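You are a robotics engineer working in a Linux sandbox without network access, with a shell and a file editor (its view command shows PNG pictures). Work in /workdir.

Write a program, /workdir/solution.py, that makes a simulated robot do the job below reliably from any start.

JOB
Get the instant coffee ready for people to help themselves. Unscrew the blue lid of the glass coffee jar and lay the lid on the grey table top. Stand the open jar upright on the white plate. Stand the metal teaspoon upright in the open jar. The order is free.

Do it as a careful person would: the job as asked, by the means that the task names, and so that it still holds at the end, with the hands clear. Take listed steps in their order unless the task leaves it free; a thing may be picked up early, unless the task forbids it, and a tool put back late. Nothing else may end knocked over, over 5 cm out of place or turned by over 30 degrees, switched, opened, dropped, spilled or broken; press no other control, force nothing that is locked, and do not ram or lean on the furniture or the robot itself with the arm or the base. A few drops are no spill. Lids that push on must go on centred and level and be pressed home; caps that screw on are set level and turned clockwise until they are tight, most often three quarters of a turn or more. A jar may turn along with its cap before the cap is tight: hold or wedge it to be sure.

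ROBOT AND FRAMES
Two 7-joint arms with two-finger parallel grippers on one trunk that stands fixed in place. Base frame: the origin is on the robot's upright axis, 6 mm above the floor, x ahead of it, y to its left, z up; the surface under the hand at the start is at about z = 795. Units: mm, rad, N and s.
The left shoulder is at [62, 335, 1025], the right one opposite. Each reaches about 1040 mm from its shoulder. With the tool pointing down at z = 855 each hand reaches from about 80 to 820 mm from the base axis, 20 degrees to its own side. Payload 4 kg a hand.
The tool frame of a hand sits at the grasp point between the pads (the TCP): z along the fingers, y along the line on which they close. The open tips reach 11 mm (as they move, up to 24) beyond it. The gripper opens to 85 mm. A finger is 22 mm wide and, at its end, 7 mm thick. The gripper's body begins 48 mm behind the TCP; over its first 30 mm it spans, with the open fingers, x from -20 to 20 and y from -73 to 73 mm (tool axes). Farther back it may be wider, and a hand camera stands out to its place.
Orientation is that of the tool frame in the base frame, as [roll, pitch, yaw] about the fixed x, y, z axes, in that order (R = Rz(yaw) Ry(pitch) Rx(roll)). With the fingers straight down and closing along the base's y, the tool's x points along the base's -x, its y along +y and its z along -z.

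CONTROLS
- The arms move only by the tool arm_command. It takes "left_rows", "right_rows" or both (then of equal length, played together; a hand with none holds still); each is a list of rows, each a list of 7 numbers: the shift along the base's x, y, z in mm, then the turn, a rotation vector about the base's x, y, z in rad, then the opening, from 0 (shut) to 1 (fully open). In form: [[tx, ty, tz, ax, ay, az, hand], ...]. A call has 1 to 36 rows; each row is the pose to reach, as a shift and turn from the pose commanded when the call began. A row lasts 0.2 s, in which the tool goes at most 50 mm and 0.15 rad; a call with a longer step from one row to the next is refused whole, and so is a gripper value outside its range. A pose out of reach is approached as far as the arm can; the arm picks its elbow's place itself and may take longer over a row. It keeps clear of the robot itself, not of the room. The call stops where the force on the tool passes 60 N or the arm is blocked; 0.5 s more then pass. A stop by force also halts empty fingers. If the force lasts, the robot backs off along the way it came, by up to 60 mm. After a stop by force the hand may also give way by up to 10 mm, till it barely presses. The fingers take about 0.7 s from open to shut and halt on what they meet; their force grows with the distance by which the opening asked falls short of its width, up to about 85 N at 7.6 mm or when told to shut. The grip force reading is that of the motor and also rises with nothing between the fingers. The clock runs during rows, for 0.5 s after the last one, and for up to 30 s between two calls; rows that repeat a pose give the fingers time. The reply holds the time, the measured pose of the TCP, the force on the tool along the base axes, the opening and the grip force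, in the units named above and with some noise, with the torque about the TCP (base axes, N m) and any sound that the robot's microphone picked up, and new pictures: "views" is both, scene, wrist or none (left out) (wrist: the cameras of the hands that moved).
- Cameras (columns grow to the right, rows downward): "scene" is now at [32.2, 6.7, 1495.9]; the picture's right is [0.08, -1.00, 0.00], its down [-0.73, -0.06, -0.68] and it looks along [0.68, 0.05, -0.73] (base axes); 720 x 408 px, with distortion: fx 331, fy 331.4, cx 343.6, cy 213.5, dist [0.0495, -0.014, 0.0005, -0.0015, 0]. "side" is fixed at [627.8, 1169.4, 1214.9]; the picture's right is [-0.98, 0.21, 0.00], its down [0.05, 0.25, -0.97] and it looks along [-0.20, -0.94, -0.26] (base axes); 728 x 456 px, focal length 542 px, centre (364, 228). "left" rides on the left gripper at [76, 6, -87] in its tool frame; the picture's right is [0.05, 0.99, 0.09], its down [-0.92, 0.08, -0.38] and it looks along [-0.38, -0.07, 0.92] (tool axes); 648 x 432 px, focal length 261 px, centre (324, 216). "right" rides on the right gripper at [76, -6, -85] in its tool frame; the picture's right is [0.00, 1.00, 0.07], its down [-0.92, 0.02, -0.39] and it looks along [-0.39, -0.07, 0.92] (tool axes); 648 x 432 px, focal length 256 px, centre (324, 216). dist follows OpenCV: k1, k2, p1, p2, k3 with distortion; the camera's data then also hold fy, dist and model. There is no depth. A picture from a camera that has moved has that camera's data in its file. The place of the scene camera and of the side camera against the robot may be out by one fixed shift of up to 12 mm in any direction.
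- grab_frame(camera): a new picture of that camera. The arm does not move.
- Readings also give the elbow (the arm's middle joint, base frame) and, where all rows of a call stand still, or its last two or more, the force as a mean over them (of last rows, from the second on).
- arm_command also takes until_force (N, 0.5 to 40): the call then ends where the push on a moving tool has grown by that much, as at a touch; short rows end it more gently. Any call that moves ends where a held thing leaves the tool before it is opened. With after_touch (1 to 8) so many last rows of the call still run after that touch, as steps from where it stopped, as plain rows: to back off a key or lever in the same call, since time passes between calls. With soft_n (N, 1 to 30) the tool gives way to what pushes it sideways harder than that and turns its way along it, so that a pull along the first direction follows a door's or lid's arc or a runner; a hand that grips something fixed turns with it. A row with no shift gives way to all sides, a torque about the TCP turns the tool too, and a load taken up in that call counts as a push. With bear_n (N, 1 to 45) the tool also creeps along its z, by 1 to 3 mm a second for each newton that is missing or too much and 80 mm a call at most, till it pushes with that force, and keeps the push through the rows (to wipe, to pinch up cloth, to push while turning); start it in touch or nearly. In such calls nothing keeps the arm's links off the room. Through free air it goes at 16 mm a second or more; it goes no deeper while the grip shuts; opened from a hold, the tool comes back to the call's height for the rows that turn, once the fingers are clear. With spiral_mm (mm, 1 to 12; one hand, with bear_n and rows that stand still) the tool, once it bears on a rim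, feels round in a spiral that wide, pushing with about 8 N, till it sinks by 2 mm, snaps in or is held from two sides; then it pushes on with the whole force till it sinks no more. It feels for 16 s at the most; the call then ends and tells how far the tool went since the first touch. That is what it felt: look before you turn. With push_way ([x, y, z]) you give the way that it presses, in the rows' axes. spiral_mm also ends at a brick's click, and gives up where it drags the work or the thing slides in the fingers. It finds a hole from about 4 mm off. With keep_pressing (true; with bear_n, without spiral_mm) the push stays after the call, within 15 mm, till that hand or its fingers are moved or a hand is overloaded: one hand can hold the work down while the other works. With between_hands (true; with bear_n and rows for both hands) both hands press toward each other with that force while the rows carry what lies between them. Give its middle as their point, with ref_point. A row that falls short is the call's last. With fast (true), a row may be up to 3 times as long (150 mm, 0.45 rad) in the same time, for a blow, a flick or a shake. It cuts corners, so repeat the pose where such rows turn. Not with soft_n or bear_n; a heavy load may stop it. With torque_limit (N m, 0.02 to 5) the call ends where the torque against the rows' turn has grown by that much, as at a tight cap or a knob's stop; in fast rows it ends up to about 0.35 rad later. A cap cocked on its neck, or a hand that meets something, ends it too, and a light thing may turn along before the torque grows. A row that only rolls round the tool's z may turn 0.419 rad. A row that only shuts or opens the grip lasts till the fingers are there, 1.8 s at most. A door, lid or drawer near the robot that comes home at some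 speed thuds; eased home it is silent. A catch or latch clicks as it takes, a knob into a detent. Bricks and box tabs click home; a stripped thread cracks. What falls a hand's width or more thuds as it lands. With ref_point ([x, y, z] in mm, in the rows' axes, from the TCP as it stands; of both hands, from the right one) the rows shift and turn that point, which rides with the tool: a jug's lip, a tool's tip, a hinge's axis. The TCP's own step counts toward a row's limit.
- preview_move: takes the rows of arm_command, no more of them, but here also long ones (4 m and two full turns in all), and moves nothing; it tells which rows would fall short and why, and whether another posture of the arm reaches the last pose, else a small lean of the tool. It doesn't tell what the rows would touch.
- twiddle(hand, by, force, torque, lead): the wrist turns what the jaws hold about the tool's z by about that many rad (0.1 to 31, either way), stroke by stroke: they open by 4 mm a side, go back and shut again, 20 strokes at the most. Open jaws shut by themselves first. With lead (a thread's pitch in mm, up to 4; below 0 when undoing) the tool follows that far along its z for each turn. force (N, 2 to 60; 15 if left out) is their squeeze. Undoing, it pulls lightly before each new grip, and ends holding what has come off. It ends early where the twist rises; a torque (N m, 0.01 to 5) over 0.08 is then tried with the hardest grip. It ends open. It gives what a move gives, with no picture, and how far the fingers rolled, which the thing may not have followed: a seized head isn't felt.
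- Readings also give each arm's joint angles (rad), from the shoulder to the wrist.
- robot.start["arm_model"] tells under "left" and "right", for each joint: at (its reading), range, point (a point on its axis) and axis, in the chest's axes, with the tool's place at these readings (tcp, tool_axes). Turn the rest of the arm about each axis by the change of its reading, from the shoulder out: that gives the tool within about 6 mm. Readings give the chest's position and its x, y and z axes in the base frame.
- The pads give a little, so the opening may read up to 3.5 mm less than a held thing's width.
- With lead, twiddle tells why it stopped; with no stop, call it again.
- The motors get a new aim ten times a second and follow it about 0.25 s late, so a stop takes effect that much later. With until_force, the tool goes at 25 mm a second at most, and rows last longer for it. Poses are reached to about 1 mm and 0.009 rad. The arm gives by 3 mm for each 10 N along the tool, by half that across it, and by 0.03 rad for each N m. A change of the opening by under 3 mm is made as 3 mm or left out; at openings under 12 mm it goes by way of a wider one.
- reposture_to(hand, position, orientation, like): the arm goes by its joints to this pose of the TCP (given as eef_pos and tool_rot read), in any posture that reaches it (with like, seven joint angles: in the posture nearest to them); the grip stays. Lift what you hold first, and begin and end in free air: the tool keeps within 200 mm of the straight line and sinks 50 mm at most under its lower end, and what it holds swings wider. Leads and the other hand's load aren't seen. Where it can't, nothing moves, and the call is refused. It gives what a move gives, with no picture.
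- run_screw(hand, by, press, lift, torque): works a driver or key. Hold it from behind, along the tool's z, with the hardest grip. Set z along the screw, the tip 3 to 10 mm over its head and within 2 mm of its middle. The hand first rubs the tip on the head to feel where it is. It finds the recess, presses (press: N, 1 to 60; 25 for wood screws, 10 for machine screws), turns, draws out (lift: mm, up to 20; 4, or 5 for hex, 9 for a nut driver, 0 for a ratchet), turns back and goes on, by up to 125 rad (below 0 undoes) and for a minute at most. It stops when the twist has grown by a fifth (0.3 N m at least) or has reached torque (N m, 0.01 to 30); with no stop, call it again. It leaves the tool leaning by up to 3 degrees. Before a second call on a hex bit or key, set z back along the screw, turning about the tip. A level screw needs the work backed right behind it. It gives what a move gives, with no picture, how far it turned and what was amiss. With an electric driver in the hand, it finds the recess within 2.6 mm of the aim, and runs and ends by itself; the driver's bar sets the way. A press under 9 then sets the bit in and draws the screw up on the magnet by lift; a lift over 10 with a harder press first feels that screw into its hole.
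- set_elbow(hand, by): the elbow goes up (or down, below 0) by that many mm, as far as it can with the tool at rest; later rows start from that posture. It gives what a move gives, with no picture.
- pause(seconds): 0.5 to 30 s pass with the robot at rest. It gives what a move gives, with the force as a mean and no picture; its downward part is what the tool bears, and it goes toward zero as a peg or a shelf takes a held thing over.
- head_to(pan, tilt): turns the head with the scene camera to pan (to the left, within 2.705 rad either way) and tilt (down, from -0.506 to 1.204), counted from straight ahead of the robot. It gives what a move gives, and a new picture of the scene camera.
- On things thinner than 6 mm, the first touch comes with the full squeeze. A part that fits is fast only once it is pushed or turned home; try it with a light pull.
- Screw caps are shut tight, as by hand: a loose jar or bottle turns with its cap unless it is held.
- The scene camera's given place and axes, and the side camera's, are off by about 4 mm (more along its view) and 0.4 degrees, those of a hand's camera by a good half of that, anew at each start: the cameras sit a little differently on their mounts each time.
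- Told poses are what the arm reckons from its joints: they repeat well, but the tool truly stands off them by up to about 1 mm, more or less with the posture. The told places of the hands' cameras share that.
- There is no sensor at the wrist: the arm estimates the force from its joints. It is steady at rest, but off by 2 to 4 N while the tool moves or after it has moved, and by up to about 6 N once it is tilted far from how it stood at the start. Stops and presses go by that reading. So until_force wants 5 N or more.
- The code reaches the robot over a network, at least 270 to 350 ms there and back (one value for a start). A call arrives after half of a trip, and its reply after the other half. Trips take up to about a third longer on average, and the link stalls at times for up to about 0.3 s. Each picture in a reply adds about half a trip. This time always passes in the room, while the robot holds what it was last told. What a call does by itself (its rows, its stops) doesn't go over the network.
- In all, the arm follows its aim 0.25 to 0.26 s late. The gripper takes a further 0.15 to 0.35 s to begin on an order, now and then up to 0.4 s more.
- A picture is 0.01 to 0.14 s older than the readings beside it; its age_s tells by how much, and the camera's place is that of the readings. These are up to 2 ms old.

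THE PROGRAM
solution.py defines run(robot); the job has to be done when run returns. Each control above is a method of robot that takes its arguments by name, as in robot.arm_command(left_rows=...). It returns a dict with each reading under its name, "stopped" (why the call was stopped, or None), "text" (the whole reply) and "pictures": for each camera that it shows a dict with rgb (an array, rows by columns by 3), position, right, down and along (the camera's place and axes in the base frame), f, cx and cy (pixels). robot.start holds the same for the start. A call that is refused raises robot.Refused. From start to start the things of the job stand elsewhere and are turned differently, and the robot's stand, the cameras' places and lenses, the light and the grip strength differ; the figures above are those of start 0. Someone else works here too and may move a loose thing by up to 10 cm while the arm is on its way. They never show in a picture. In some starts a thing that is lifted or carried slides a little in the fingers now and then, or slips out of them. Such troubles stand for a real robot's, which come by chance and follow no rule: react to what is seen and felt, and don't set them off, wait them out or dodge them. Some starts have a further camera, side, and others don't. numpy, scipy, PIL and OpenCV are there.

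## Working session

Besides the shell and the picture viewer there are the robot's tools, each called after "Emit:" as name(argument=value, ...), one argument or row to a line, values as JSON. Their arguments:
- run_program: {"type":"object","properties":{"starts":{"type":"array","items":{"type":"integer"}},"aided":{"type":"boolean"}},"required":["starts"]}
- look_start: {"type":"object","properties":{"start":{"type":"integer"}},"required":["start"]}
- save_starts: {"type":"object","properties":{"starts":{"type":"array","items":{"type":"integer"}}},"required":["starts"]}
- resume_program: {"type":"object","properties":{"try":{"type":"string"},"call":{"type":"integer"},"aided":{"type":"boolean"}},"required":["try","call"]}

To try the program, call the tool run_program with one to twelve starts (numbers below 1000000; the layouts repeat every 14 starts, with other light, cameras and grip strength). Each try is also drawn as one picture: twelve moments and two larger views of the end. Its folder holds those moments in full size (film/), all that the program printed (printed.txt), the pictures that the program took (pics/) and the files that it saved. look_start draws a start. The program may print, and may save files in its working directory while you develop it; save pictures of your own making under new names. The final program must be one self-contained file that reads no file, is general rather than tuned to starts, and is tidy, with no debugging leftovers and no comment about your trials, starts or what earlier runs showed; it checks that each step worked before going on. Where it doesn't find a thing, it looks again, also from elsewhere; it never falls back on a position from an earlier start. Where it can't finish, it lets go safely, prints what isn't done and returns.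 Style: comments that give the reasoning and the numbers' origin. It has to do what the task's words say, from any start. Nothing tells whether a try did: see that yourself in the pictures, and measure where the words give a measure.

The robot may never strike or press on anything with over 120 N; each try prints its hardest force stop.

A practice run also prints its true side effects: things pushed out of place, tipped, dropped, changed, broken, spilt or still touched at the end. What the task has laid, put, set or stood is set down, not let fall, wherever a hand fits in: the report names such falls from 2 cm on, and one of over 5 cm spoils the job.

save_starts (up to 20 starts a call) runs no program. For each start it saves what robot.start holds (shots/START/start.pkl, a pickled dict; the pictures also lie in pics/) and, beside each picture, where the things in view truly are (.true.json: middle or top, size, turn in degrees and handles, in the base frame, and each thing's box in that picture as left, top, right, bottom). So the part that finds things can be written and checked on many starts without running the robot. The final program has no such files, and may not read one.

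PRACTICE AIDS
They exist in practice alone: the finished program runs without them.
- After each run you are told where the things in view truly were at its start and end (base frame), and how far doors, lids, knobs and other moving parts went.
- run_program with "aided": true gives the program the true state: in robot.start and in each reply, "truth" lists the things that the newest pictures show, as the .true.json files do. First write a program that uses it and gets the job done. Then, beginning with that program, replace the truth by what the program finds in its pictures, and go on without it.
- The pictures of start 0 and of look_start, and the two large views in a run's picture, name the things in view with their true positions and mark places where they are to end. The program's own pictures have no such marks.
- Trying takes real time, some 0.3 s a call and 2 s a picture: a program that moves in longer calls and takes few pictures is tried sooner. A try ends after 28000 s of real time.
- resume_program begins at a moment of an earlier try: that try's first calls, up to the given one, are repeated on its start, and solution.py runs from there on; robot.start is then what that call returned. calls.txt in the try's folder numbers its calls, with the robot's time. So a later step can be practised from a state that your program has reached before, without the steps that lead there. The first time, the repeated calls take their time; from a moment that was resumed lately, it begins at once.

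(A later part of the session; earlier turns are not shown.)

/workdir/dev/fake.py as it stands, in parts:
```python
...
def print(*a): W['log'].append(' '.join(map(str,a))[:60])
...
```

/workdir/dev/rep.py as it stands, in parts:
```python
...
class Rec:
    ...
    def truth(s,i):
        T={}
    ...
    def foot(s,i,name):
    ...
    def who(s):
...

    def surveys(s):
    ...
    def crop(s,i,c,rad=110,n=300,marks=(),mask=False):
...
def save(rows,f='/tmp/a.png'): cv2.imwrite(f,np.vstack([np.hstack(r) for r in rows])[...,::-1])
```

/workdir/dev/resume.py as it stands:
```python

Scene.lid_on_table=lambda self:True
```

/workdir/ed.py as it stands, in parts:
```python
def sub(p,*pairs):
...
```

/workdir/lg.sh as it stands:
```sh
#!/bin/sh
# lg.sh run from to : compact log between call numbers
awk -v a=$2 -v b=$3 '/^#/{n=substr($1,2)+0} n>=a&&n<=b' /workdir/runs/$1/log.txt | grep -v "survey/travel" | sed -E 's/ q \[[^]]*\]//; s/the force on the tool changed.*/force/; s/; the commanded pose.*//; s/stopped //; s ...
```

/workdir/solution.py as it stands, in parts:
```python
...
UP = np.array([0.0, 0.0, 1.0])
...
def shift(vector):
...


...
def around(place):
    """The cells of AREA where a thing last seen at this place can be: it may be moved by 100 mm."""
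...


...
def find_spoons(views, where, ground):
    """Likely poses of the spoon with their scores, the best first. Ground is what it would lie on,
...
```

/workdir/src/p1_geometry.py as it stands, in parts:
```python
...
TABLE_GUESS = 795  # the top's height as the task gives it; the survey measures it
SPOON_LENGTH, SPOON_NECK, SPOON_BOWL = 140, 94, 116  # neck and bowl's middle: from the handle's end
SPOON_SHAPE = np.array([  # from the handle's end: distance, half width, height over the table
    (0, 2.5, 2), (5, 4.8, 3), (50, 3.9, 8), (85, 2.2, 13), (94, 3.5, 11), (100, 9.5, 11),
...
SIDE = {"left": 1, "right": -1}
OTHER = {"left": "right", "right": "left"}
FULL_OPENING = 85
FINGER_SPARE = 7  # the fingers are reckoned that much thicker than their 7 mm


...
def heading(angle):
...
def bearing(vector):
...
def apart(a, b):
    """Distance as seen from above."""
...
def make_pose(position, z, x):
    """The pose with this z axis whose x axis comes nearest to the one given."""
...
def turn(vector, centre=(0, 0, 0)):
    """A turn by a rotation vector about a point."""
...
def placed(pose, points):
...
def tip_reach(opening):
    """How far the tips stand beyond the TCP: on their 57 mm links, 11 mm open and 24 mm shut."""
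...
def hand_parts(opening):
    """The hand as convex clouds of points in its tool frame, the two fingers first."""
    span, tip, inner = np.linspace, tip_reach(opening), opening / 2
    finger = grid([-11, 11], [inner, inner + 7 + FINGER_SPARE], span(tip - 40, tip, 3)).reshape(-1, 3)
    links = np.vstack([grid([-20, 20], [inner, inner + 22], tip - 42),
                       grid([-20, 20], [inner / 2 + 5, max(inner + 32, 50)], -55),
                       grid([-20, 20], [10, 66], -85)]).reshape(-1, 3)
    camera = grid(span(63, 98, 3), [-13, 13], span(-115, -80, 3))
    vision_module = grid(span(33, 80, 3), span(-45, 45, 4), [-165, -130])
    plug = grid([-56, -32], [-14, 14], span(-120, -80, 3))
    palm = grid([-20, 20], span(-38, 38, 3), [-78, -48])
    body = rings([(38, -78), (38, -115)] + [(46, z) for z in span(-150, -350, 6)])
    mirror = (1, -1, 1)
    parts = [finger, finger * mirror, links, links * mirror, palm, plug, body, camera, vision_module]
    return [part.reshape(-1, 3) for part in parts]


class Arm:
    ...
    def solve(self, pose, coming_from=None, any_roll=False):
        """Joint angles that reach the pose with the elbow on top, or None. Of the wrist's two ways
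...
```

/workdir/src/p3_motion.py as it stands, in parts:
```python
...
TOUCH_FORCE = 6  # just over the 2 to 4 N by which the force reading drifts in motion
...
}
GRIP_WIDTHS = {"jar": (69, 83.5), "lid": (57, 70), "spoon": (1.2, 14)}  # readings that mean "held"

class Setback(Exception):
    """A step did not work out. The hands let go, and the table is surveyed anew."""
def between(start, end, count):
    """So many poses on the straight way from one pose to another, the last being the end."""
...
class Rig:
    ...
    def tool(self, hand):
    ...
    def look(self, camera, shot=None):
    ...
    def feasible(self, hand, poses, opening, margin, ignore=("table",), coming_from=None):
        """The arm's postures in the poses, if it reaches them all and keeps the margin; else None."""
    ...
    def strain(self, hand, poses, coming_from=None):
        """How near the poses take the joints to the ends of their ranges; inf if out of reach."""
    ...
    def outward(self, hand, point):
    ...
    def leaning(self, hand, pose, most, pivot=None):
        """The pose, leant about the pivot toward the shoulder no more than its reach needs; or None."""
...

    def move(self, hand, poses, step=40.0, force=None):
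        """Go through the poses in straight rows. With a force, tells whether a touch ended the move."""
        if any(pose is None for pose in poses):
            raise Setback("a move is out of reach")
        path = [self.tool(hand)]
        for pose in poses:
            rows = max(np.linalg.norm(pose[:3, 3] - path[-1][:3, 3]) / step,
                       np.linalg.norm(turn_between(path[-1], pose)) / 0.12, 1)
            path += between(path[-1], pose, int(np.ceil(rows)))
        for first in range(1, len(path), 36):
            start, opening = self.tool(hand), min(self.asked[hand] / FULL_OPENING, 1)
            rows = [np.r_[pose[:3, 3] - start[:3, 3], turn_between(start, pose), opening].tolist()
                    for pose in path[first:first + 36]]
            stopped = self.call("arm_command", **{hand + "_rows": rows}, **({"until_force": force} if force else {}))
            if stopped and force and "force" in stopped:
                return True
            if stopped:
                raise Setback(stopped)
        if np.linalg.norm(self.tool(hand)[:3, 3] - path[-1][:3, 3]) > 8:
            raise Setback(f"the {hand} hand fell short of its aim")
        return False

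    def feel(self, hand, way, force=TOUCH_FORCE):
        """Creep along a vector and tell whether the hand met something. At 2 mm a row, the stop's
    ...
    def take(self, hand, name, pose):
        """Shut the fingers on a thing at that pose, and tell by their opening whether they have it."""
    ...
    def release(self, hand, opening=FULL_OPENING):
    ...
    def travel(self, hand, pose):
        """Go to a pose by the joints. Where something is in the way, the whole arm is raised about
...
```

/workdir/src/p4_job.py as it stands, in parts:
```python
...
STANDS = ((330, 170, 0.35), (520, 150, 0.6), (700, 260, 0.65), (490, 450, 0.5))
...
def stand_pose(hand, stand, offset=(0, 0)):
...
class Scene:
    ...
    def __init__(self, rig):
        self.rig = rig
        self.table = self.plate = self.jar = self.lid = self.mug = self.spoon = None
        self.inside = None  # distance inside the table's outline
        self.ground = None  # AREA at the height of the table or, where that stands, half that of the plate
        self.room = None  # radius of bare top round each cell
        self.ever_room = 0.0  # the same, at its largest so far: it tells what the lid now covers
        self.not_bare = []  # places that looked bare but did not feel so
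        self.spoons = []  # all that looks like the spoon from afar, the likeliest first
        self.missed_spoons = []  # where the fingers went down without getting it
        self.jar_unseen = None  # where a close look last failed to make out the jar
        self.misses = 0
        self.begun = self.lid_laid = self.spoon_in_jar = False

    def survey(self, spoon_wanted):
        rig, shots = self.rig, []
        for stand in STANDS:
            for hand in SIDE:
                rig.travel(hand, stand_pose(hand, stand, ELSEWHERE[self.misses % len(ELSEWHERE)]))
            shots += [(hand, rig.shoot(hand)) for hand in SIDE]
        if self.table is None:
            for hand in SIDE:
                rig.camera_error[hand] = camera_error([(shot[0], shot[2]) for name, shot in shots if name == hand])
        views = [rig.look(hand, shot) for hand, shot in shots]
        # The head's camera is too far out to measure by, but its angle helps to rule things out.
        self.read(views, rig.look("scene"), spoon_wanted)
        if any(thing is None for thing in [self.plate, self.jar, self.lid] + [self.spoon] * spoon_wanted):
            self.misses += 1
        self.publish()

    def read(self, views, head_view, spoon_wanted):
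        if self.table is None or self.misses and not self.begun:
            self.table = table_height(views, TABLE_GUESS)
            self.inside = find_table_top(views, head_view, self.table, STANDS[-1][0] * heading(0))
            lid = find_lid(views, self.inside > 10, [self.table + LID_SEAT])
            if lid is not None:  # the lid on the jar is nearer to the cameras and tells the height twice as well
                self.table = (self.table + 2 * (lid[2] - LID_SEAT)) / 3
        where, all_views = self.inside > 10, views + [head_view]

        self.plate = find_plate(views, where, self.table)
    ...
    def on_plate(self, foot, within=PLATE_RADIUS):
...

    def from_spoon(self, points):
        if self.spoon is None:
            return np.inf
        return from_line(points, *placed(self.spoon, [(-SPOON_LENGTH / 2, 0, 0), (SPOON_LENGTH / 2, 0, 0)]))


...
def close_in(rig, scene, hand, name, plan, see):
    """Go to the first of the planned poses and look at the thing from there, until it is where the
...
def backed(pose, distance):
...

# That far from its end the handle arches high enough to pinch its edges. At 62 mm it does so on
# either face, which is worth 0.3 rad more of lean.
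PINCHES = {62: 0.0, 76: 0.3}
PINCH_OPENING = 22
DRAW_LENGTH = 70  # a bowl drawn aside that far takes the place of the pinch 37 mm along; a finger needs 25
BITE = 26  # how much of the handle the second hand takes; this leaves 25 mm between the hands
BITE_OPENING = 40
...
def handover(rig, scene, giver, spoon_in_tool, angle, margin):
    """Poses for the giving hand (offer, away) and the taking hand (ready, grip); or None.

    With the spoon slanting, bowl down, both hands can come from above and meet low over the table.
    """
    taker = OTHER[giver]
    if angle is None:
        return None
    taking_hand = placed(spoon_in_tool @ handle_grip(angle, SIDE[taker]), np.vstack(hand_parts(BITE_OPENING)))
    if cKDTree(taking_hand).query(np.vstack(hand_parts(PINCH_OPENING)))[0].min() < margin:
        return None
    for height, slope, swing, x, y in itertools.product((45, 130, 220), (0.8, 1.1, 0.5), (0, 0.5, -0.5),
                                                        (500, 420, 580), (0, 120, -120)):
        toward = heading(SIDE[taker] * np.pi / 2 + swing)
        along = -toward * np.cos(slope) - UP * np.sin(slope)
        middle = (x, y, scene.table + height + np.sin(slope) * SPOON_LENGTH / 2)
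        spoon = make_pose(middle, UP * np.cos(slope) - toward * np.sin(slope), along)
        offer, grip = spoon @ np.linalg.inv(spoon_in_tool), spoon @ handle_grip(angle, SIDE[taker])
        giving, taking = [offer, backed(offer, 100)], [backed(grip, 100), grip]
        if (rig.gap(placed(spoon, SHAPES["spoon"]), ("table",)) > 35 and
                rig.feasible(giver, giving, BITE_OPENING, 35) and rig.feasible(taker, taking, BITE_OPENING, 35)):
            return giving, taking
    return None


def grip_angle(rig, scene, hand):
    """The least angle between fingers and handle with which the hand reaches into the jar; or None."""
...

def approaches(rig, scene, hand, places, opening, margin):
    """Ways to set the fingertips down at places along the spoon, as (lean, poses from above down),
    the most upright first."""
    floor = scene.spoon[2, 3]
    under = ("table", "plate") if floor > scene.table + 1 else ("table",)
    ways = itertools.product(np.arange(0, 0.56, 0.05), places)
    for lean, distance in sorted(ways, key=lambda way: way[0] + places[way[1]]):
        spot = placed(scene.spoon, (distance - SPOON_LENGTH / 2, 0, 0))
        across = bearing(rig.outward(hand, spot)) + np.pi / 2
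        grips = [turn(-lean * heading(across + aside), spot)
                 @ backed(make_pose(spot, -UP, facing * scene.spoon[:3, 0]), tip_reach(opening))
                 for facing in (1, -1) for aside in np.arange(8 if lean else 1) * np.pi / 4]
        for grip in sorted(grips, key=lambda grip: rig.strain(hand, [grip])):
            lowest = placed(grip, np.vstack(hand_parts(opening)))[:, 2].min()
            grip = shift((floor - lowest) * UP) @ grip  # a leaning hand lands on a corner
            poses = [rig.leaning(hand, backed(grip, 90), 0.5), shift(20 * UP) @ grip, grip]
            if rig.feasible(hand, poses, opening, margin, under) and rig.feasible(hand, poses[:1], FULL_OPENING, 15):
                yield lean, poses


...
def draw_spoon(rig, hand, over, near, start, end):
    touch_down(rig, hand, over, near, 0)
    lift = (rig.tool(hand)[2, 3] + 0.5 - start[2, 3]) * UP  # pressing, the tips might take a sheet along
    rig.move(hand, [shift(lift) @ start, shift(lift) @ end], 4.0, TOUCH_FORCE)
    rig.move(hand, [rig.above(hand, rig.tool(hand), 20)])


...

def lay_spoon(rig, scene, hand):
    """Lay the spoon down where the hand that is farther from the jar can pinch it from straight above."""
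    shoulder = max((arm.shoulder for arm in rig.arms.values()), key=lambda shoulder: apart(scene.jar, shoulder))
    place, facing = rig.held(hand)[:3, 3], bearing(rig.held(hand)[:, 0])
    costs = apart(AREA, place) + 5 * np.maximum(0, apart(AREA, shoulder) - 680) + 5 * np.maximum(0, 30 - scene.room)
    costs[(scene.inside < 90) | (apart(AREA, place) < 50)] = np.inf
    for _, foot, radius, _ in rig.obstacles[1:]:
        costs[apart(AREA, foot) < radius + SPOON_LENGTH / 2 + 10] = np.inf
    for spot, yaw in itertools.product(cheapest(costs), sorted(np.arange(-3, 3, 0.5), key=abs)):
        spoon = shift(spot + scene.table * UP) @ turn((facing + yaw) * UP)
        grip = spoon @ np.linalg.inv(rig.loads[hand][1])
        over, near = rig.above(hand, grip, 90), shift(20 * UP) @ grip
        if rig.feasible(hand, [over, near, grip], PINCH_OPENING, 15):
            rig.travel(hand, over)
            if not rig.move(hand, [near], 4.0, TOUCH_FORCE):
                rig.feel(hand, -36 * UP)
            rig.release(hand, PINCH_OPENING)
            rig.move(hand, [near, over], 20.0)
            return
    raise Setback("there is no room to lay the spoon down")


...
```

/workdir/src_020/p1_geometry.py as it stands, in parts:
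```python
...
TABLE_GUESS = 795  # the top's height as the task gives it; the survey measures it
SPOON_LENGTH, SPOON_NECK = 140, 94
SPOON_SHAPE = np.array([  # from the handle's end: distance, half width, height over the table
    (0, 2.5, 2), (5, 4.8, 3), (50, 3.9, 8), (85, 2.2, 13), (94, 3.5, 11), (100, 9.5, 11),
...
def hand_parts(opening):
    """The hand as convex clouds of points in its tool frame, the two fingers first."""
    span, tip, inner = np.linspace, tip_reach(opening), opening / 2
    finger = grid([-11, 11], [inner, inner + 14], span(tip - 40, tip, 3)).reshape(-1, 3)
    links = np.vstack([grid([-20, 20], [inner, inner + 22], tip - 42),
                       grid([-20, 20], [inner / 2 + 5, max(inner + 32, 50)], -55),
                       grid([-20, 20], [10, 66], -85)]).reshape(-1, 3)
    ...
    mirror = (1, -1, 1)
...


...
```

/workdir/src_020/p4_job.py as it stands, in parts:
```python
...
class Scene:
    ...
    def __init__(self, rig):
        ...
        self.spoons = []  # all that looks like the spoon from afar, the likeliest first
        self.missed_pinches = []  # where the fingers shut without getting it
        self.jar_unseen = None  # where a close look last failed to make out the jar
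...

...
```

Emit:
resume_program(
  try="021_start29",
  call=88,
  aided=true,
)

```text
start 29: the program ran to its end; ended at 1077 s after 339 calls; force stops 0; side effects: none; picture: runs/022_start29/film.png
truly, at the start (base frame, mm): coffee jar middle [573.0, 147.0, 885.0], turned -58.0 degrees; sorting table top top [462.0, -41.0, 803.0], turned -89.0 degrees; side plate middle [636.0, 339.0, 813.0], turned 102.0 degrees; teaspoon middle [623.0, -104.0, 810.0], turned -3.0 degrees; lid middle [572.0, 147.0, 957.0], turned -58.0 degrees; circular middle [337.0, 358.0, 803.0], its own corners [[191.0, 456.0, 803.0], [205.0, 241.0, 803.0], [483.0, 259.0, 803.0], [470.0, 474.0, 803.0]], 100% lying open; original contract middle [393.0, -192.0, 805.0], turned -87.0 degrees; requisition form middle [340.0, 88.0, 803.0], its own corners [[207.0, 203.0, 803.0], [195.0, -12.0, 804.0], [473.0, -28.0, 803.0], [486.0, 187.0, 803.0]], 100% lying open
truly, at the end (base frame, mm): coffee jar middle [641.0, 339.0, 891.0], turned -40.0 degrees; sorting table top top [462.0, -41.0, 803.0], turned -89.0 degrees; side plate middle [636.0, 339.0, 813.0], turned 102.0 degrees; teaspoon middle [586.0, -32.0, 810.0], turned -20.0 degrees; blank paper block middle [366.0, -436.0, 818.0], turned -84.0 degrees; mug middle [715.0, -423.0, 851.0], turned -64.0 degrees; circular middle [338.0, 358.0, 803.0], its own corners [[191.0, 456.0, 803.0], [205.0, 241.0, 803.0], [484.0, 259.0, 803.0], [470.0, 475.0, 803.0]], 100% lying open
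Setback: the spoon had to be drawn into the open first
Setback: the spoon had to be drawn into the open first
Setback: the spoon had to be drawn into the open first
Setback: the spoon is not where it was
Setback: the spoon is not where it was
Setback: the fingertips did not get down to the spoon
Setback: the spoon is not where it was
Setback: the spoon is not where it was
Setback: the spoon is not where it was
Setback: the spoon had to be drawn into the open first
Setback: the spoon is not where it was
Setback: the spoon is not where it was
Setback: the spoon is not where it was
Setback: the spoon had to be drawn into the open first
Setback: the fingers missed the spoon
Setback: the spoon is not where it was
Setback: the spoon is not where it was
Setback: the fingertips did not get down to the spoon
Not done: the spoon was not stood in the jar
calls 339 real 1600 cpu 146
```

```bash
cd /workdir && ./lg.sh 022_start29 17 62 170 | grep -v " pic \|^rim\|^mug\|^lid\|^jar\|SURVEY"; python - <<'E'
exec(open('/workdir/dev/rep.py').read())
R=Rec('022_start29'); W=R.who()
fr=[i for i in R.frames if 'close_in' in W.get(i-1,'')][:3]
print(R.truth(fr[0])['teaspoon'])
save([[R.crop(i,R.foot(i,'spoon'),90,420) for i in fr]])
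E
```

```text
table 1 [464.8 -43.9 0. ]
spoons (([590.7 -35.3] -19.79 0.77) ([439.3 358.3] 88.84 0.61) ([506.1 -178.8] -93.94 0.38))
#19 t313 reach_spoon/close_in/travel L [671.4 137.2 1048.3] F [-0.3 -0.4 0.4] w 85.30 0 
#20 t316 reach_spoon/close_in/travel L [632.7 -51.2 917.9] F [-1. -1.6 -1.6] w 85.30 0 
spoons (([587.6 -34. ] -18.72 1.02) ([675.9 -64.4] 160.57 0.28) ([521.4 -136.5] -106.57 0.14))
CLOSE spoon [587.6 -34. 804. ] err [1.6 -1. 5. ] dyaw -1
#22 t321 draw_spoon/touch_down/grip L [633. -52.4 918.6] F [-0.5 -1.6 -1.3] w 0 63.70 
#23 t322 draw_spoon/touch_down/travel L [630.4 -49.9 918.9] F [0. -2.3 -0.4] w 0 63.40 
#24 t324 draw_spoon/touch_down/move L [631.9 -49.4 866.6] F [1.5 -0.2 0.5] w 0 63.40 
#25 t326 draw_spoon/touch_down/move L [630.2 -48. 847.1] F [-2.2 0.6 0.1] w 0 63.50 
#26 t328 touch_down/feel/move L [631.1 -47.6 834.2] F [-1.6 -0.2 1.4] w 0 64.10 STOP in row 10 (left hand): force
 TRUTH teaspoon (586 -31 810) -18 3
#27 t333 pick_spoon/draw_spoon/move L [604.1 -114. 835.3] F [0.3 -0.3 -0.5] w 0 63 
 TRUTH teaspoon (586 -33 810) -18 18
#28 t334 pick_spoon/draw_spoon/move L [603.5 -114.2 854.9] F [-1. -0.2 0.3] w 0 63.10 
#29 t336 clear_hands/release/grip L [603.5 -114.1 854.9] F [-0.9 -0.2 0. ] w 9.90 0.10 
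#30 t338 clear_hands/move L [603.7 -113.8 934.2] F [-0.9 -2.5 0.4] w 9.90 0.10 
#31 t341 clear_hands/travel L [668.1 103.7 1060.7] F [-0.8 -1.1 1.3] w 9.90 0 
#32 t344 clear_hands/travel L [491.4 448.7 1194.4] F [0.9 -0.1 1.5] w 9.90 0.10 
#33 t348 clear_hands/release/grip L [490.5 448.7 1194.6] F [0.4 0.2 1.2] w 85.30 0.10 
spoons (([590.1 -34.7] -19.43 0.82) ([439.2 358. ] 88.84 0.60) ([506.9 -176.5] -93.94 0.39))
#51 t387 reach_spoon/close_in/travel L [670.9 138.3 1048.4] F [-0.6 -0.3 1. ] w 85.30 0 
#52 t390 reach_spoon/close_in/travel L [632.8 -51.6 917.8] F [0.2 -0.1 -0.4] w 85.30 0.10 
spoons (([587.1 -33.1] -19.07 1.12) ([675.3 -66.1] 157.70 0.30) ([515.7 -145.3] -106.57 0.15))
CLOSE spoon [587.1 -33.1 804. ] err [1.1 -0.1 5. ] dyaw -1
#54 t394 draw_spoon/touch_down/grip L [632.9 -51.2 918. ] F [0.3 -0.1 -0.5] w 0 58.90 
#55 t396 draw_spoon/touch_down/travel L [629.8 -49.2 917.4] F [1.4 0.6 -0.7] w 0 59.60 
#56 t397 draw_spoon/touch_down/move L [630.5 -47.9 866.7] F [-1.4 -0.4 0.2] w 0 59 
#57 t399 draw_spoon/touch_down/move L [631. -48.1 848. ] F [0.6 -1.1 -0.8] w 0 59.20 
#58 t402 touch_down/feel/move L [630.8 -47.9 834. ] F [1.2 0.1 0.2] w 0 58.90 STOP in row 11 (left hand): force
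 TRUTH teaspoon (586 -31 810) -18 4
#59 t407 pick_spoon/draw_spoon/move L [603.3 -113.4 834.9] F [0.3 0.1 0.4] w 0 59 
 TRUTH teaspoon (586 -33 810) -18 18
#60 t408 pick_spoon/draw_spoon/move L [603.7 -113.2 854.3] F [0.5 -0.4 -0.3] w 0 58.80 
#61 t409 clear_hands/release/grip L [603.8 -113.2 854.6] F [0.4 -0.4 -0.6] w 9.90 0.10 
#62 t412 clear_hands/move L [603.3 -113.3 934.7] F [0.4 -0.7 0.8] w 9.90 0 
{'name': 'teaspoon', 'centre': [586.0, -33.0, 810.0], 'size': [140.0, 29.0, 14.0], 'yaw': -18.0, 'tilt': 18, 'foot_top_z': [799.0, 822.0], 'handles': [[568.0, -27.0, 810.0]]}
```

View /tmp/a.png

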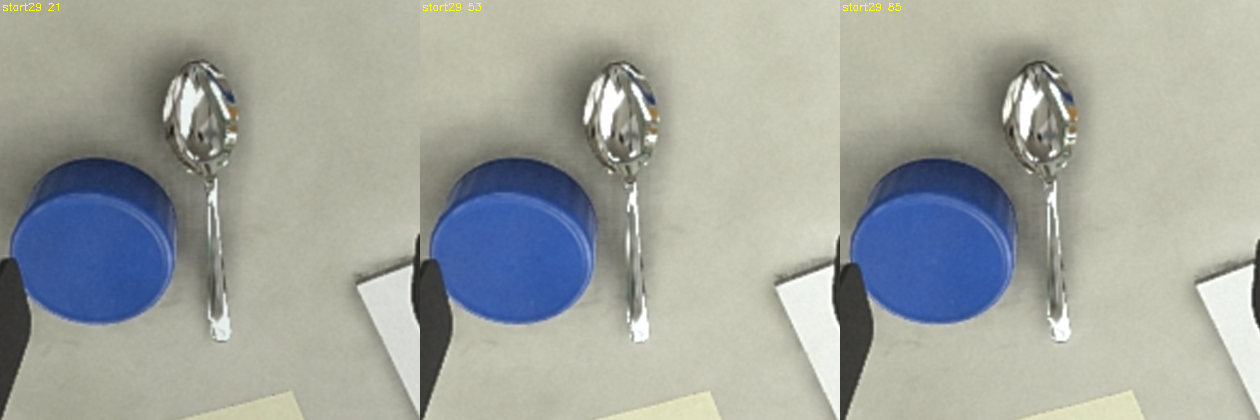

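```bash
cd /workdir && PYTHONPATH=. python - <<'E'
from ed import *
sub('src/p3_motion.py','''    def move(self, hand, poses, step=40.0, force=None):
        """Go through the poses in straight rows. With a force, tells whether a touch ended the move."""
''','''    def move(self, hand, poses, step=40.0, force=None, **options):
        """Go through the poses in straight rows. With a force, tells whether a touch ended the move."""
        if force:
            options["until_force"] = force
''','''**({"until_force": force} if force else {}))''','''**options)''')
sub('src/p4_job.py','''    lift = (rig.tool(hand)[2, 3] + 0.5 - start[2, 3]) * UP  # pressing, the tips might take a sheet along
    rig.move(hand, [shift(lift) @ start, shift(lift) @ end], 4.0, TOUCH_FORCE)
''','''    rig.move(hand, [shift((rig.tool(hand) - start)[:3, 3]) @ end], 2.5, bear_n=TOUCH_FORCE)
''')
E
./mk.sh && cat dev/resume.py >> solution.py && echo "TRIES=3; ROUNDS=4" >> solution.py
```

```text
(no output)
```

Emit:
resume_program(
  try="021_start29",
  call=88,
  aided=true,
)

```text
start 29: the program ran to its end; ended at 528 s after 114 calls; force stops 0; side effects: none; picture: runs/023_start29/film.png
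truly, at the start (base frame, mm): coffee jar middle [573.0, 147.0, 885.0], turned -58.0 degrees; sorting table top top [462.0, -41.0, 803.0], turned -89.0 degrees; side plate middle [636.0, 339.0, 813.0], turned 102.0 degrees; teaspoon middle [623.0, -104.0, 810.0], turned -3.0 degrees; lid middle [572.0, 147.0, 957.0], turned -58.0 degrees; circular middle [337.0, 358.0, 803.0], its own corners [[191.0, 456.0, 803.0], [205.0, 241.0, 803.0], [483.0, 259.0, 803.0], [470.0, 474.0, 803.0]], 100% lying open; original contract middle [393.0, -192.0, 805.0], turned -87.0 degrees; requisition form middle [340.0, 88.0, 803.0], its own corners [[207.0, 203.0, 803.0], [195.0, -12.0, 804.0], [473.0, -28.0, 803.0], [486.0, 187.0, 803.0]], 100% lying open
truly, at the end (base frame, mm): coffee jar middle [641.0, 339.0, 891.0], turned -40.0 degrees; sorting table top top [462.0, -41.0, 803.0], turned -89.0 degrees; side plate middle [636.0, 339.0, 813.0], turned 102.0 degrees; teaspoon middle [584.0, -40.0, 810.0], turned -18.0 degrees; blank paper block middle [366.0, -436.0, 818.0], turned -84.0 degrees; mug middle [715.0, -423.0, 851.0], turned -64.0 degrees; circular middle [337.0, 358.0, 803.0], its own corners [[191.0, 456.0, 803.0], [205.0, 241.0, 803.0], [483.0, 259.0, 803.0], [470.0, 474.0, 803.0]], 100% lying open
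Setback: the spoon had to be drawn into the open first
Setback: the spoon had to be drawn into the open first
Setback: the spoon had to be drawn into the open first
Not done: the spoon was not stood in the jar
calls 114 real 528 cpu 44
```

Emit:
resume_program(
  try="020_start37",
  call=151,
  aided=true,
)

```text
start 37: the program ran to its end; ended at 727 s after 114 calls; force stops 0; side effects: spoon was dropped, not set down; picture: runs/024_start37/film.png
truly, at the start (base frame, mm): coffee jar middle [632.0, -65.0, 872.0], turned -165.0 degrees; sorting table top top [454.0, -9.0, 790.0], turned -91.0 degrees; side plate middle [646.0, 331.0, 800.0], turned -25.0 degrees; teaspoon middle [601.0, -222.0, 797.0], turned 165.0 degrees; lid middle [632.0, -65.0, 944.0], turned -85.0 degrees; original contract middle [405.0, -151.0, 792.0], turned -97.0 degrees; requisition form middle [336.0, 123.0, 790.0], its own corners [[206.0, 242.0, 790.0], [188.0, 27.0, 790.0], [466.0, 4.0, 790.0], [484.0, 219.0, 790.0]], 100% lying open
truly, at the end (base frame, mm): coffee jar middle [650.0, 331.0, 878.0], turned -139.0 degrees; sorting table top top [454.0, -9.0, 790.0], turned -91.0 degrees; side plate middle [646.0, 331.0, 800.0], turned -25.0 degrees; teaspoon middle [587.0, 317.0, 804.0], turned -42.0 degrees; blank paper block middle [378.0, -471.0, 805.0], turned -89.0 degrees; mug middle [665.0, -424.0, 838.0], turned -136.0 degrees; lid middle [580.0, -309.0, 803.0], turned -35.0 degrees; circular middle [340.0, 393.0, 790.0], its own corners [[196.0, 496.0, 790.0], [204.0, 280.0, 790.0], [483.0, 290.0, 790.0], [475.0, 506.0, 790.0]], 100% lying open
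Setback: the spoon is not where it was
Setback: the spoon is not where it was
Setback: the spoon is not where it was
Setback: the spoon is not where it was
Setback: the spoon was not picked up
Setback: the spoon is not where it was
Setback: the spoon is not where it was
Setback: the fingers missed the spoon
Setback: the spoon is not where it was
Setback: the spoon is not where it was
Setback: no hand can get at the spoon
Setback: the spoon is not where it was
Setback: the spoon was not picked up
Not done: the spoon was not stood in the jar
calls 114 real 608 cpu 66
```

```bash
cd /workdir && ./lg.sh 023_start29 17 114 170 | grep "draw_spoon/move\|feel\|TRUTH"; ./lg.sh 024_start37 0 114 150 | grep "^spoons\|close_in\|CLOSE" | head -32; python - <<'E'
exec(open('/workdir/dev/rep.py').read())
R=Rec('023_start29'); print(R.rec[27][2]['text'][:400])
R=Rec('024_start37'); W=R.who()
fr=R.surveys()[0][:8]
c=R.foot(30,'spoon')
save([[R.crop(i,c,120,300) for i in fr[:4]],[R.crop(i,c,120,300) for i in fr[4:]]])
E
```

```text
#26 t330 touch_down/feel/move L [633.1 -48.6 834.2] F [-0.8 -0.3 2.1] w 0 62.50 STOP in row 10 (left hand): force
 TRUTH teaspoon (587 -32 811) -18 8
#27 t336 pick_spoon/draw_spoon/move L [607.8 -111.7 828.3] F [0.9 3. 6.2] w 0 62.90 
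 TRUTH teaspoon (585 -37 810) -19 18
#28 t338 pick_spoon/draw_spoon/move L [605.5 -114.3 844.8] F [-0.5 -1.3 1. ] w 0 63 
#58 t406 touch_down/feel/move L [631.8 -53.7 834.1] F [-1.2 -0.5 1.5] w 0 58.20 STOP in row 10 (left hand): force
 TRUTH teaspoon (585 -35 811) -19 6
#59 t413 pick_spoon/draw_spoon/move L [605.3 -118.1 828.4] F [2.8 1.2 4.5] w 0 57.60 
 TRUTH teaspoon (583 -41 810) -16 18
#60 t414 pick_spoon/draw_spoon/move L [604. -119. 844.6] F [0. 0.3 -0.5] w 0 57.50 
#90 t480 touch_down/feel/move L [629.2 -54.8 834.1] F [-0.4 -0.1 1.5] w 0 61.40 STOP in row 11 (left hand): force
 TRUTH teaspoon (583 -39 811) -16 7
#91 t487 pick_spoon/draw_spoon/move L [604.2 -117.6 828.1] F [0.5 4.2 7.8] w 0 60.50 
 TRUTH teaspoon (584 -40 810) -18 18
#92 t488 pick_spoon/draw_spoon/move L [601.2 -119.7 843.2] F [-0.8 -1. -1.1] w 0 61.20 
spoons (([440. 382.] 87.49 0.60) ([514.7 -159.4] 90.45 0.37) ([587.8 312.6] -48 0.36))
#19 t483 reach_spoon/close_in/travel R [624.6 84.5 1046.2] F [-2.2 2.1 1.3] w 85.20 0.10 
#20 t485 reach_spoon/close_in/travel R [423.4 359.5 905.7] F [-0.9 -0.3 2.2] w 85.20 0.10 
spoons (([448.5 410. ] 91.07 0.25) ([562.5 383.2] -127.16 0.13) ([352.4 408.6] 88.66 0.09))
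#22 t492 reach_spoon/close_in/travel R [514.1 -165.7 904.6] F [-1.9 0.4 1.3] w 85.20 0.10 
spoons (([506.3 -150.5] -90.63 0.28) ([414.8 -134.3] 73.70 0.07) ([410. -81.] -5.01 0.02))
#24 t498 reach_spoon/close_in/travel R [547. 276. 913.7] F [-1.3 0.3 2.7] w 85.20 0.10 
spoons (([578.1 321.3] -48.72 0.54) ([659.2 290.8] -177.85 0.35) ([675.6 368.7] -152.42 0.33))
#26 t504 reach_spoon/close_in/travel R [552.4 282.1 1029.9] F [-2.1 -0.2 2.5] w 85.20 0.10 
#27 t510 reach_spoon/close_in/travel R [542.9 356.3 1032.7] F [-1.6 0.7 2.8] w 85.20 0.10 
#28 t511 reach_spoon/close_in/travel R [538.7 349.7 907.5] F [-1.3 0.6 1.9] w 85.20 0.20 
spoons (([577.3 325.7] -43.43 0.51) ([687.1 371. ] -161.73 0.21) ([522.3 376.3] 137.28 0.13))
spoons (([438.9 382. ] 86.06 0.60) ([515.3 -160.3] 89.37 0.37) ([580.6 322.2] -45.85 0.34))
#50 t566 reach_spoon/close_in/travel R [624.1 82.3 1047. ] F [0.4 -0.6 1.7] w 85.20 0 
#51 t568 reach_spoon/close_in/travel R [421.5 358.5 905.3] F [0.1 0.5 1.7] w 85.20 0.10 
spoons (([441. 385.2] 94.30 0.26) ([561.8 382.2] 69.22 0.13) ([352.2 422.6] 89.37 0.11))
#53 t576 reach_spoon/close_in/travel R [514.7 -166.5 904.9] F [0.1 1.1 1.3] w 85.20 0.10 
spoons (([504.5 -168.4] 77.91 0.32) ([407.5 -139.7] 73.70 0.08) ([410. -81.] -4.30 0.03))
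#55 t583 reach_spoon/close_in/travel R [543.4 290. 914.4] F [-1.3 -1.7 3.4] w 85.20 0.10 
spoons (([577.9 321.9] -49.07 0.55) ([658.4 288.7] 177.22 0.32) ([663.8 364.1] -158.78 0.24))
CLOSE spoon [577.9 321.9 800.5] err [-9.1 4.9 7.5] dyaw -7
spoons (([438.9 403.8] 88.21 0.65) ([516.1 -160.3] 88.30 0.36) ([589.3 317. ] -42.27 0.34))
#86 t654 reach_spoon/close_in/travel R [633. -228.9 1139.6] F [-2.1 -1.1 1.1] w 85.20 0.10 
#87 t656 reach_spoon/close_in/travel R [648.1 -23.1 1078.8] F [0.7 -1.1 2.7] w 85.20 0.10 
#88 t660 reach_spoon/close_in/travel R [417.6 370.3 904.1] F [-1.8 0.4 2. ] w 85.20 0.10 
spoons (([448.9 409. ] -95.37 0.23) ([565.6 374.9] -131.73 0.11) ([339.4 474. ] -176.86 0.01))
#90 t667 reach_spoon/close_in/travel R [516. -166. 904.3] F [-1.5 0.7 1. ] w 85.20 0 
spoons (([503.7 -168.4] 77.91 0.29) ([414.6 -135.1] 74.06 0.09) ([427. -75.] -173.55 0.03))
#93 t678 reach_spoon/close_in/travel L [734. 409.7 917.7] F [-1.3 1.1 1.7] w 85.20 0 
spoons (([742.7 338.7] -73.79 0.18) ([726.3 275.5] 44.42 0.16) ([663.1 382.5] -71.64 0.14))
spoons (([439.2 380.5] 86.42 0.54) ([503.5 -158.3] -91.34 0.42) ([587.8 317.6] -42.99 0.35))
time_s: 336.0
left_eef_pos: [607.8, -111.7, 828.3]
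left_tool_rot: [-3.136, -0.003, -0.328]
left_ft_force: [0.9, 3.0, 6.2]
left_moment: [0.13, -0.08, -0.1]
left_grip_width: 0.0
left_grasp_force: 62.9
left_joint angles: [0.682, 1.197, 0.01, 0.504, -0.003, 1.438, -0.349]
left_elbow: [367.9, 87.1, 1179.0]
right_eef_pos: [490.6, -448.5, 1195.5]
right_tool_rot: [3.14, -0.503, 0.0]
right_ft_force: [-1.4,
```

View /tmp/a.png

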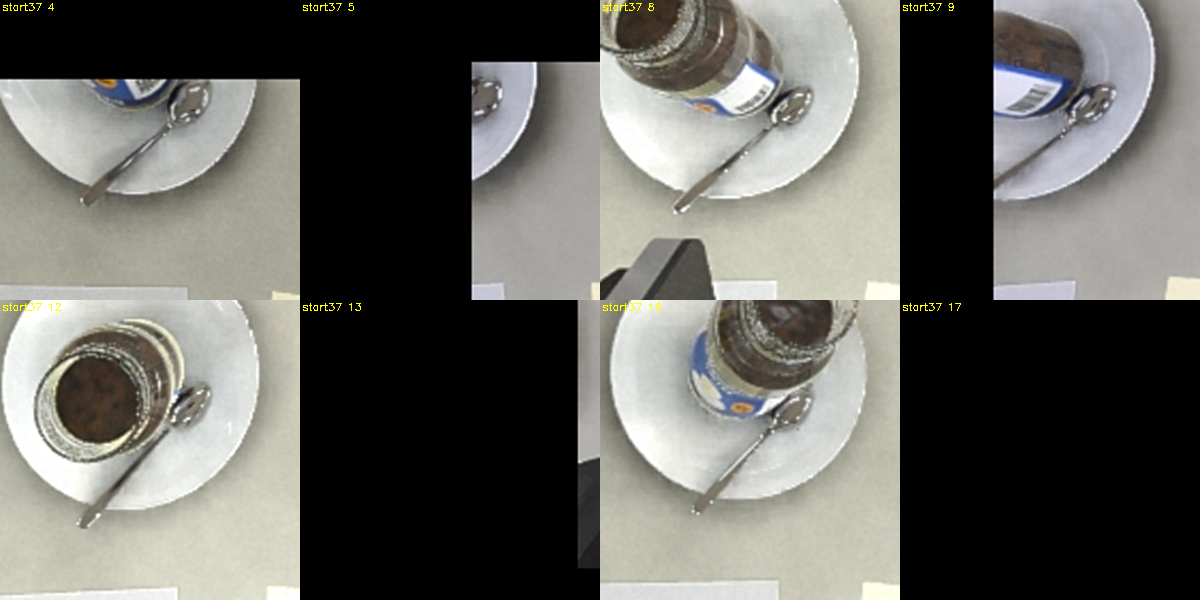

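```bash
cd /workdir && PYTHONPATH=. python - <<'E'
from ed import *
sub('src/p3_motion.py','''    def move(self, hand, poses, step=40.0, force=None, **options):
        """Go through the poses in straight rows. With a force, tells whether a touch ended the move."""
        if force:
            options["until_force"] = force
''','''    def move(self, hand, poses, step=40.0, force=None):
        """Go through the poses in straight rows. With a force, tells whether a touch ended the move."""
''','''**options)''','''**({"until_force": force} if force else {}))''')
sub('src/p1_geometry.py','SPOON_LENGTH, SPOON_NECK, SPOON_BOWL = 140, 94, 116  # neck and bowl\'s middle: from the handle\'s end\n','SPOON_LENGTH, SPOON_NECK = 140, 94\n',
 'FULL_OPENING = 85\nFINGER_SPARE = 7  # the fingers are reckoned that much thicker than their 7 mm\n','FULL_OPENING = 85\n','[inner, inner + 7 + FINGER_SPARE]','[inner, inner + 14]')
s=open('src/p4_job.py').read()
a=s.index('def approaches(rig'); b=s.index('def lay_spoon(rig, scene, hand):')
new='''def pinch_opening(spoon_in_tool):
    """What leaves each finger 7 mm beside the handle or the bowl, whichever lies between them."""
    place = placed(np.linalg.inv(spoon_in_tool), tip_reach(0) * UP)[0] + SPOON_LENGTH / 2
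    return 22 if place < SPOON_NECK else 43


def pinches(rig, scene, hand):
    """Ways to pick the spoon up, as (effort, poses from above down), the least effort first. After
    two misses at one place, the others get their turn."""
    floor = scene.spoon[2, 3]
    under = ("table", "plate") if floor > scene.table + 1 else ("table",)
    ways = []
    for place, drawback in PINCHES.items():
        spot = placed(scene.spoon, (place - SPOON_LENGTH / 2, 0, 0))
        drawback += 4 * (scene.misses_near(spot, 20) // 2)
        ways += [(lean + drawback, lean, spot) for lean in np.arange(0, 0.56, 0.05)]
    for effort, lean, spot in sorted(ways, key=lambda way: way[0]):
        across = bearing(rig.outward(hand, spot)) + np.pi / 2
        grips = [turn(-lean * heading(across + aside), spot)
                 @ backed(make_pose(spot, -UP, facing * scene.spoon[:3, 0]), tip_reach(0))
                 for facing in (1, -1) for aside in np.arange(8 if lean else 1) * np.pi / 4]
        for grip in sorted(grips, key=lambda grip: rig.strain(hand, [grip])):
            opening = pinch_opening(np.linalg.solve(grip, scene.spoon))
            lowest = placed(grip, np.vstack(hand_parts(opening)))[:, 2].min()
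            grip = shift((floor - lowest) * UP) @ grip  # a leaning hand lands on a corner
            poses = [rig.leaning(hand, backed(grip, 90), 0.5), shift(20 * UP) @ grip, grip]
            if rig.feasible(hand, poses, opening, 2, under) and rig.feasible(hand, poses[:1], FULL_OPENING, 15):
                yield effort, poses


def best_pinch(rig, scene, hand):
    """Effort and poses of the hand's best way to pick the spoon up. A pinch that it cannot be passed on
    from means laying it down again first, which counts as much as 2 rad of lean."""
    angle, best = grip_angle(rig, scene, OTHER[hand]), (np.inf, None)
    for effort, poses in pinches(rig, scene, hand):
        if effort > best[0]:
            break
        if handover(rig, scene, hand, np.linalg.solve(poses[-1], scene.spoon), angle, 14):
            return effort + angle, poses
        best = min(best, (effort + 2, poses), key=lambda option: option[0])
    return best


def reach_spoon(rig, scene):
    """Bring the better placed hand over the spoon. Gives the hand and the poses down to the pinch."""
    effort, hand = min((best_pinch(rig, scene, hand)[0], hand) for hand in SIDE)
    if not np.isfinite(effort):
        raise Setback("no hand can get at the spoon")

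    def plan():
        return best_pinch(rig, scene, hand)[1]

    def see():  # from here print scores about 0.03, the spoon on print 0.04 or more, on bare top 0.08 or more
        spot = scene.spoon[:3, 3]
        for pose, score in find_spoons([rig.look(hand)], around(spot) & (scene.inside > 0), scene.ground):
            if score > (0.037 if apart(pose[:3, 3], spot) < 10 or scene.on_plate(spot) else 0.06):
                return pose
        return None

    rig.travel(OTHER[hand], stand_pose(OTHER[hand], STANDS[-1]))
    return hand, close_in(rig, scene, hand, "spoon", plan, see)


def pick_spoon(rig, scene):
    # What has been missed three times may be print, so the next likeliest then gets its turn.
    for scene.spoon in sorted(scene.spoons, key=lambda spoon: scene.misses_near(spoon[:3, 3], SPOON_LENGTH / 2) // 3):
        try:
            hand, (over, near, grip) = reach_spoon(rig, scene)
            break
        except Setback as setback:
            print("Setback:", setback)
    else:
        raise Setback("the spoon was not picked up")
    tips = placed(grip, tip_reach(0) * UP)
    # The tips shut just clear of the table. After a miss they brush it: on its face, the spoon lies lower.
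    clearance = -1 if scene.misses_near(tips, 20) else 1.5
    scene.missed_pinches.append(tips)
    rig.grip(hand, pinch_opening(np.linalg.solve(grip, scene.spoon)))
    rig.travel(hand, over)
    rig.move(hand, between(over, near, 4)[2:3], 25.0)
    if rig.move(hand, [near], 4.0, TOUCH_FORCE) or not rig.feel(hand, -36 * UP):
        raise Setback("the fingers did not find the table beside the spoon")
    rig.move(hand, [shift(clearance * UP) @ rig.tool(hand)])
    if not rig.take(hand, "spoon", scene.spoon):
        raise Setback("the fingers missed the spoon")
    scene.missed_pinches.pop()
    rig.move(hand, [near, over], 20.0)


'''
open('src/p4_job.py','w').write(s[:a]+new+s[b:])
sub('src/p4_job.py','self.missed_spoons = []','self.missed_pinches = []',
'''# That far from its end the handle arches high enough to pinch its edges. At 62 mm it does so on
# either face, which is worth 0.3 rad more of lean.
PINCHES = {62: 0.0, 76: 0.3}
PINCH_OPENING = 22
DRAW_LENGTH = 70  # a bowl drawn aside that far takes the place of the pinch 37 mm along; a finger needs 25
''','''# Where to pinch the spoon's edges, from the handle's end, and each place's drawback in rad of lean. At
# 62 mm the handle arches high on either face. The ends are for a spoon that lies hard by another thing.
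PINCHES = {62: 0.0, 76: 0.3, 116: 1.0, 35: 1.0, 10: 1.3}
''',
'''    def from_spoon(self, points):''','''    def misses_near(self, point, radius):
        return sum(apart(tips, point) < radius for tips in self.missed_pinches)

    def from_spoon(self, points):''',
'''np.vstack(hand_parts(PINCH_OPENING)))[0].min() < margin''','''np.vstack(hand_parts(pinch_opening(spoon_in_tool))))[0].min() < margin''',
'''rig.feasible(hand, [over, near, grip], PINCH_OPENING, 15)''','''rig.feasible(hand, [over, near, grip], BITE_OPENING, 15)''',
'''rig.release(hand, PINCH_OPENING)''','''rig.release(hand, BITE_OPENING)''',
'self.misses = 0','self.poor_surveys = 0','ELSEWHERE[self.misses %','ELSEWHERE[self.poor_surveys %','self.misses += 1','self.poor_surveys += 1','or self.misses and','or self.poor_surveys and')
sub('src/p3_motion.py','"spoon": (1.2, 14)','"spoon": (1.2, 33)')
E
grep -n "PINCH_OPENING\|\.misses\b" src/*.py dev/*.py | head; ./mk.sh && cat dev/resume.py >> solution.py && echo "TRIES=4; ROUNDS=5" >> solution.py
```

```text
(no output)
```

Emit:
resume_program(
  try="021_start29",
  call=88,
  aided=true,
)

```text
start 29: the program ran to its end; ended at 438 s after 72 calls; force stops 0; side effects: none; picture: runs/025_start29/film.png
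truly, at the start (base frame, mm): coffee jar middle [573.0, 147.0, 885.0], turned -58.0 degrees; sorting table top top [462.0, -41.0, 803.0], turned -89.0 degrees; side plate middle [636.0, 339.0, 813.0], turned 102.0 degrees; teaspoon middle [623.0, -104.0, 810.0], turned -3.0 degrees; lid middle [572.0, 147.0, 957.0], turned -58.0 degrees; circular middle [337.0, 358.0, 803.0], its own corners [[191.0, 456.0, 803.0], [205.0, 241.0, 803.0], [483.0, 259.0, 803.0], [470.0, 474.0, 803.0]], 100% lying open; original contract middle [393.0, -192.0, 805.0], turned -87.0 degrees; requisition form middle [340.0, 88.0, 803.0], its own corners [[207.0, 203.0, 803.0], [195.0, -12.0, 804.0], [473.0, -28.0, 803.0], [486.0, 187.0, 803.0]], 100% lying open
truly, at the end (base frame, mm): coffee jar middle [641.0, 339.0, 891.0], turned -40.0 degrees; sorting table top top [462.0, -41.0, 803.0], turned -89.0 degrees; side plate middle [636.0, 339.0, 813.0], turned 102.0 degrees; teaspoon middle [644.0, 332.0, 897.0], turned -35.0 degrees; blank paper block middle [366.0, -436.0, 818.0], turned -84.0 degrees; mug middle [715.0, -423.0, 851.0], turned -64.0 degrees; circular middle [337.0, 358.0, 803.0], its own corners [[191.0, 456.0, 803.0], [205.0, 241.0, 803.0], [483.0, 259.0, 803.0], [470.0, 474.0, 803.0]], 100% lying open
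Done: the lid lies on the table, and the jar stands on the plate with the spoon in it.
calls 72 real 396 cpu 24
```

```bash
cd /workdir; ./lg.sh 025_start29 17 56 150 | grep -v " pic \|^rim\|^mug\|^lid\|^jar\|SURVEY"
```

```text
table 1 [464.8 -43.9 0. ]
spoons (([591. -34.6] -19.79 0.78) ([492.4 -176.7] -82.93 0.60) ([439. 358.3] 89.20 0.60))
#19 t318 reach_spoon/close_in/travel R [633.6 -48.4 916.3] F [-0.9 -1.9 -0.2] w 85.30 0.30 
spoons (([587.5 -34. ] -18.72 1.18) ([674.5 -68.6] 155.91 0.30) ([472.2 -77.4] 0 0.20))
CLOSE spoon [587.5 -34. 804. ] err [1.5 -1. 5. ] dyaw -1
#21 t323 pick_spoon/grip R [633.5 -49.1 916.5] F [-1.2 -1.9 -0.7] w 43.20 0 
#22 t324 pick_spoon/travel R [630.6 -47. 916.6] F [0.1 -0.8 0.2] w 43.20 0 
#23 t326 pick_spoon/move R [631.2 -49.5 863. ] F [-0.9 -1.6 2.2] w 43.20 0.10 
#24 t327 pick_spoon/move R [631.2 -48.1 846.4] F [-1. -1.3 2.8] w 43.20 0 
#25 t331 pick_spoon/feel/move R [631.3 -48.4 825.3] F [-3.1 -0.3 2.7] w 43.20 0.40 STOP in row 14 (right hand): force
#26 t332 pick_spoon/move R [631.2 -48.5 826.8] F [-2.1 -0.6 1.7] w 43.20 0 
#27 t334 pick_spoon/take/grip R [631.1 -48.3 827.2] F [-1.4 -1.4 2.8] w 28.10 78.90 
#28 t336 pick_spoon/move R [631. -49.6 915.8] F [-0.3 -2.3 1.3] w 28.10 78.70 
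 TRUTH teaspoon (586 -34 899) -18 18
#29 t340 pass_spoon/travel R [516.7 -45.3 956. ] F [-3.2 -1.2 2. ] w 28.10 79.10 
 TRUTH teaspoon (513 -1 979) -80 54
#30 t342 pass_spoon/travel R [500.4 -47.3 882.6] F [-2.2 0.2 4. ] w 28.10 78.50 
 TRUTH teaspoon (501 -2 904) -89 49
#31 t344 pass_spoon/grip L [491.2 448.3 1194.9] F [3.1 -0.4 0.7] w 40.30 0 
#32 t346 pass_spoon/travel L [500.4 113.2 1021.8] F [-2.8 -0.2 -0.2] w 40.30 0 
#33 t348 pass_spoon/move L [500.2 74.1 979.5] F [-3.2 -0.7 -2.1] w 40.30 0 
#34 t351 pass_spoon/move L [499.7 45.5 950.8] F [-3.4 -0.6 -1.3] w 40.30 0 
#35 t353 pass_spoon/take/grip L [499.2 46. 950.7] F [-3.8 0.4 -1.2] w 4.30 74.50 
#36 t355 pass_spoon/release/grip R [500.5 -47.5 882.9] F [-2.7 0.6 3.2] w 40.90 0.10 
 TRUTH teaspoon (502 -4 907) -90 47
#37 t357 pass_spoon/move R [500.6 -120.6 952.5] F [-3.7 -1.2 3.1] w 40.90 0.10 
#38 t362 pass_spoon/travel R [490.4 -448.6 1195.9] F [-0.7 0.1 1.2] w 40.90 0 
#39 t366 stand_spoon/travel L [610.1 338.9 1225.7] F [1.7 -0.7 2. ] w 3.20 73.70 
 TRUTH teaspoon (625 335 1160) 7 92
#40 t367 stand_spoon/travel L [633.8 339.1 1141.1] F [0. 0. 0.2] w 3.20 73.30 
 TRUTH teaspoon (639 335 1074) 27 91
#41 t370 sight_spoon/watch/travel R [690.2 -45.2 1207.7] F [-2.6 -2.1 3.6] w 40.90 0.10 
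#42 t372 sight_spoon/watch/travel R [640.8 179.6 1186.5] F [-2.5 -1.2 4.6] w 40.90 0.10 
held (([-5.5 -41.6] 0) ([-7.7 -22.1] 0) ([3.9 -13.7] 0.02) ([11.2 -5.7] 0.04) ([-3.7 1.1] 0.14) ([-5.5 0.2] 0.07) ([-5.8 9.6] 0.02) ([-12.5 25.2] 0.02
clear (([646. 340. 810.] 0.63))
CLOSE jar [644.8 339. 810. ] err [3.8 0. 1. ]
#45 t375 stand_spoon/move L [637.1 342.8 1140.1] F [-0.9 -0.6 -0.2] w 3.20 73.50 
 TRUTH teaspoon (641 338 1074) 22 91
#46 t379 stand_spoon/lower_spoon/move L [641.4 342.7 1080.2] F [-1.4 -0.6 -1.7] w 3.20 73.70 
 TRUTH teaspoon (644 338 1013) 62 91
clear (([642. 340. 810.] 0.69))
CLOSE jar [643.4 339.5 810. ] err [2.4 0.5 1. ]
#48 t387 stand_spoon/lower_spoon/move L [641.9 338.3 963.3] F [0.6 -0.4 -0.4] w 3.20 73.40 
 TRUTH teaspoon (644 334 896) 72 91
#49 t388 lower_spoon/release/grip L [641.8 338.4 963.5] F [0.5 -0.4 -0.5] w 9.90 0 
 TRUTH teaspoon (644 331 898) 21 90
#50 t395 stand_spoon/move L [636.8 343.3 1140.6] F [-0.8 -0.1 2. ] w 9.90 0.10 
#51 t397 clear_hands/travel R [691.3 -53.2 1211.6] F [-1.5 -1.8 2.2] w 40.90 0 
#52 t400 clear_hands/travel R [490.5 -448.4 1195.2] F [-0.7 -0.8 0.7] w 40.90 0.10 
#53 t402 clear_hands/release/grip R [490.4 -448.6 1195.3] F [-0.7 -0.9 1. ] w 85.30 0 
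#54 t406 clear_hands/travel L [490.7 448.7 1195.1] F [0.4 -0.6 1.9] w 9.90 0 
#55 t408 clear_hands/release/grip L [491. 448.7 1195.1] F [0.5 -0.6 2. ] w 85.30 0 
```

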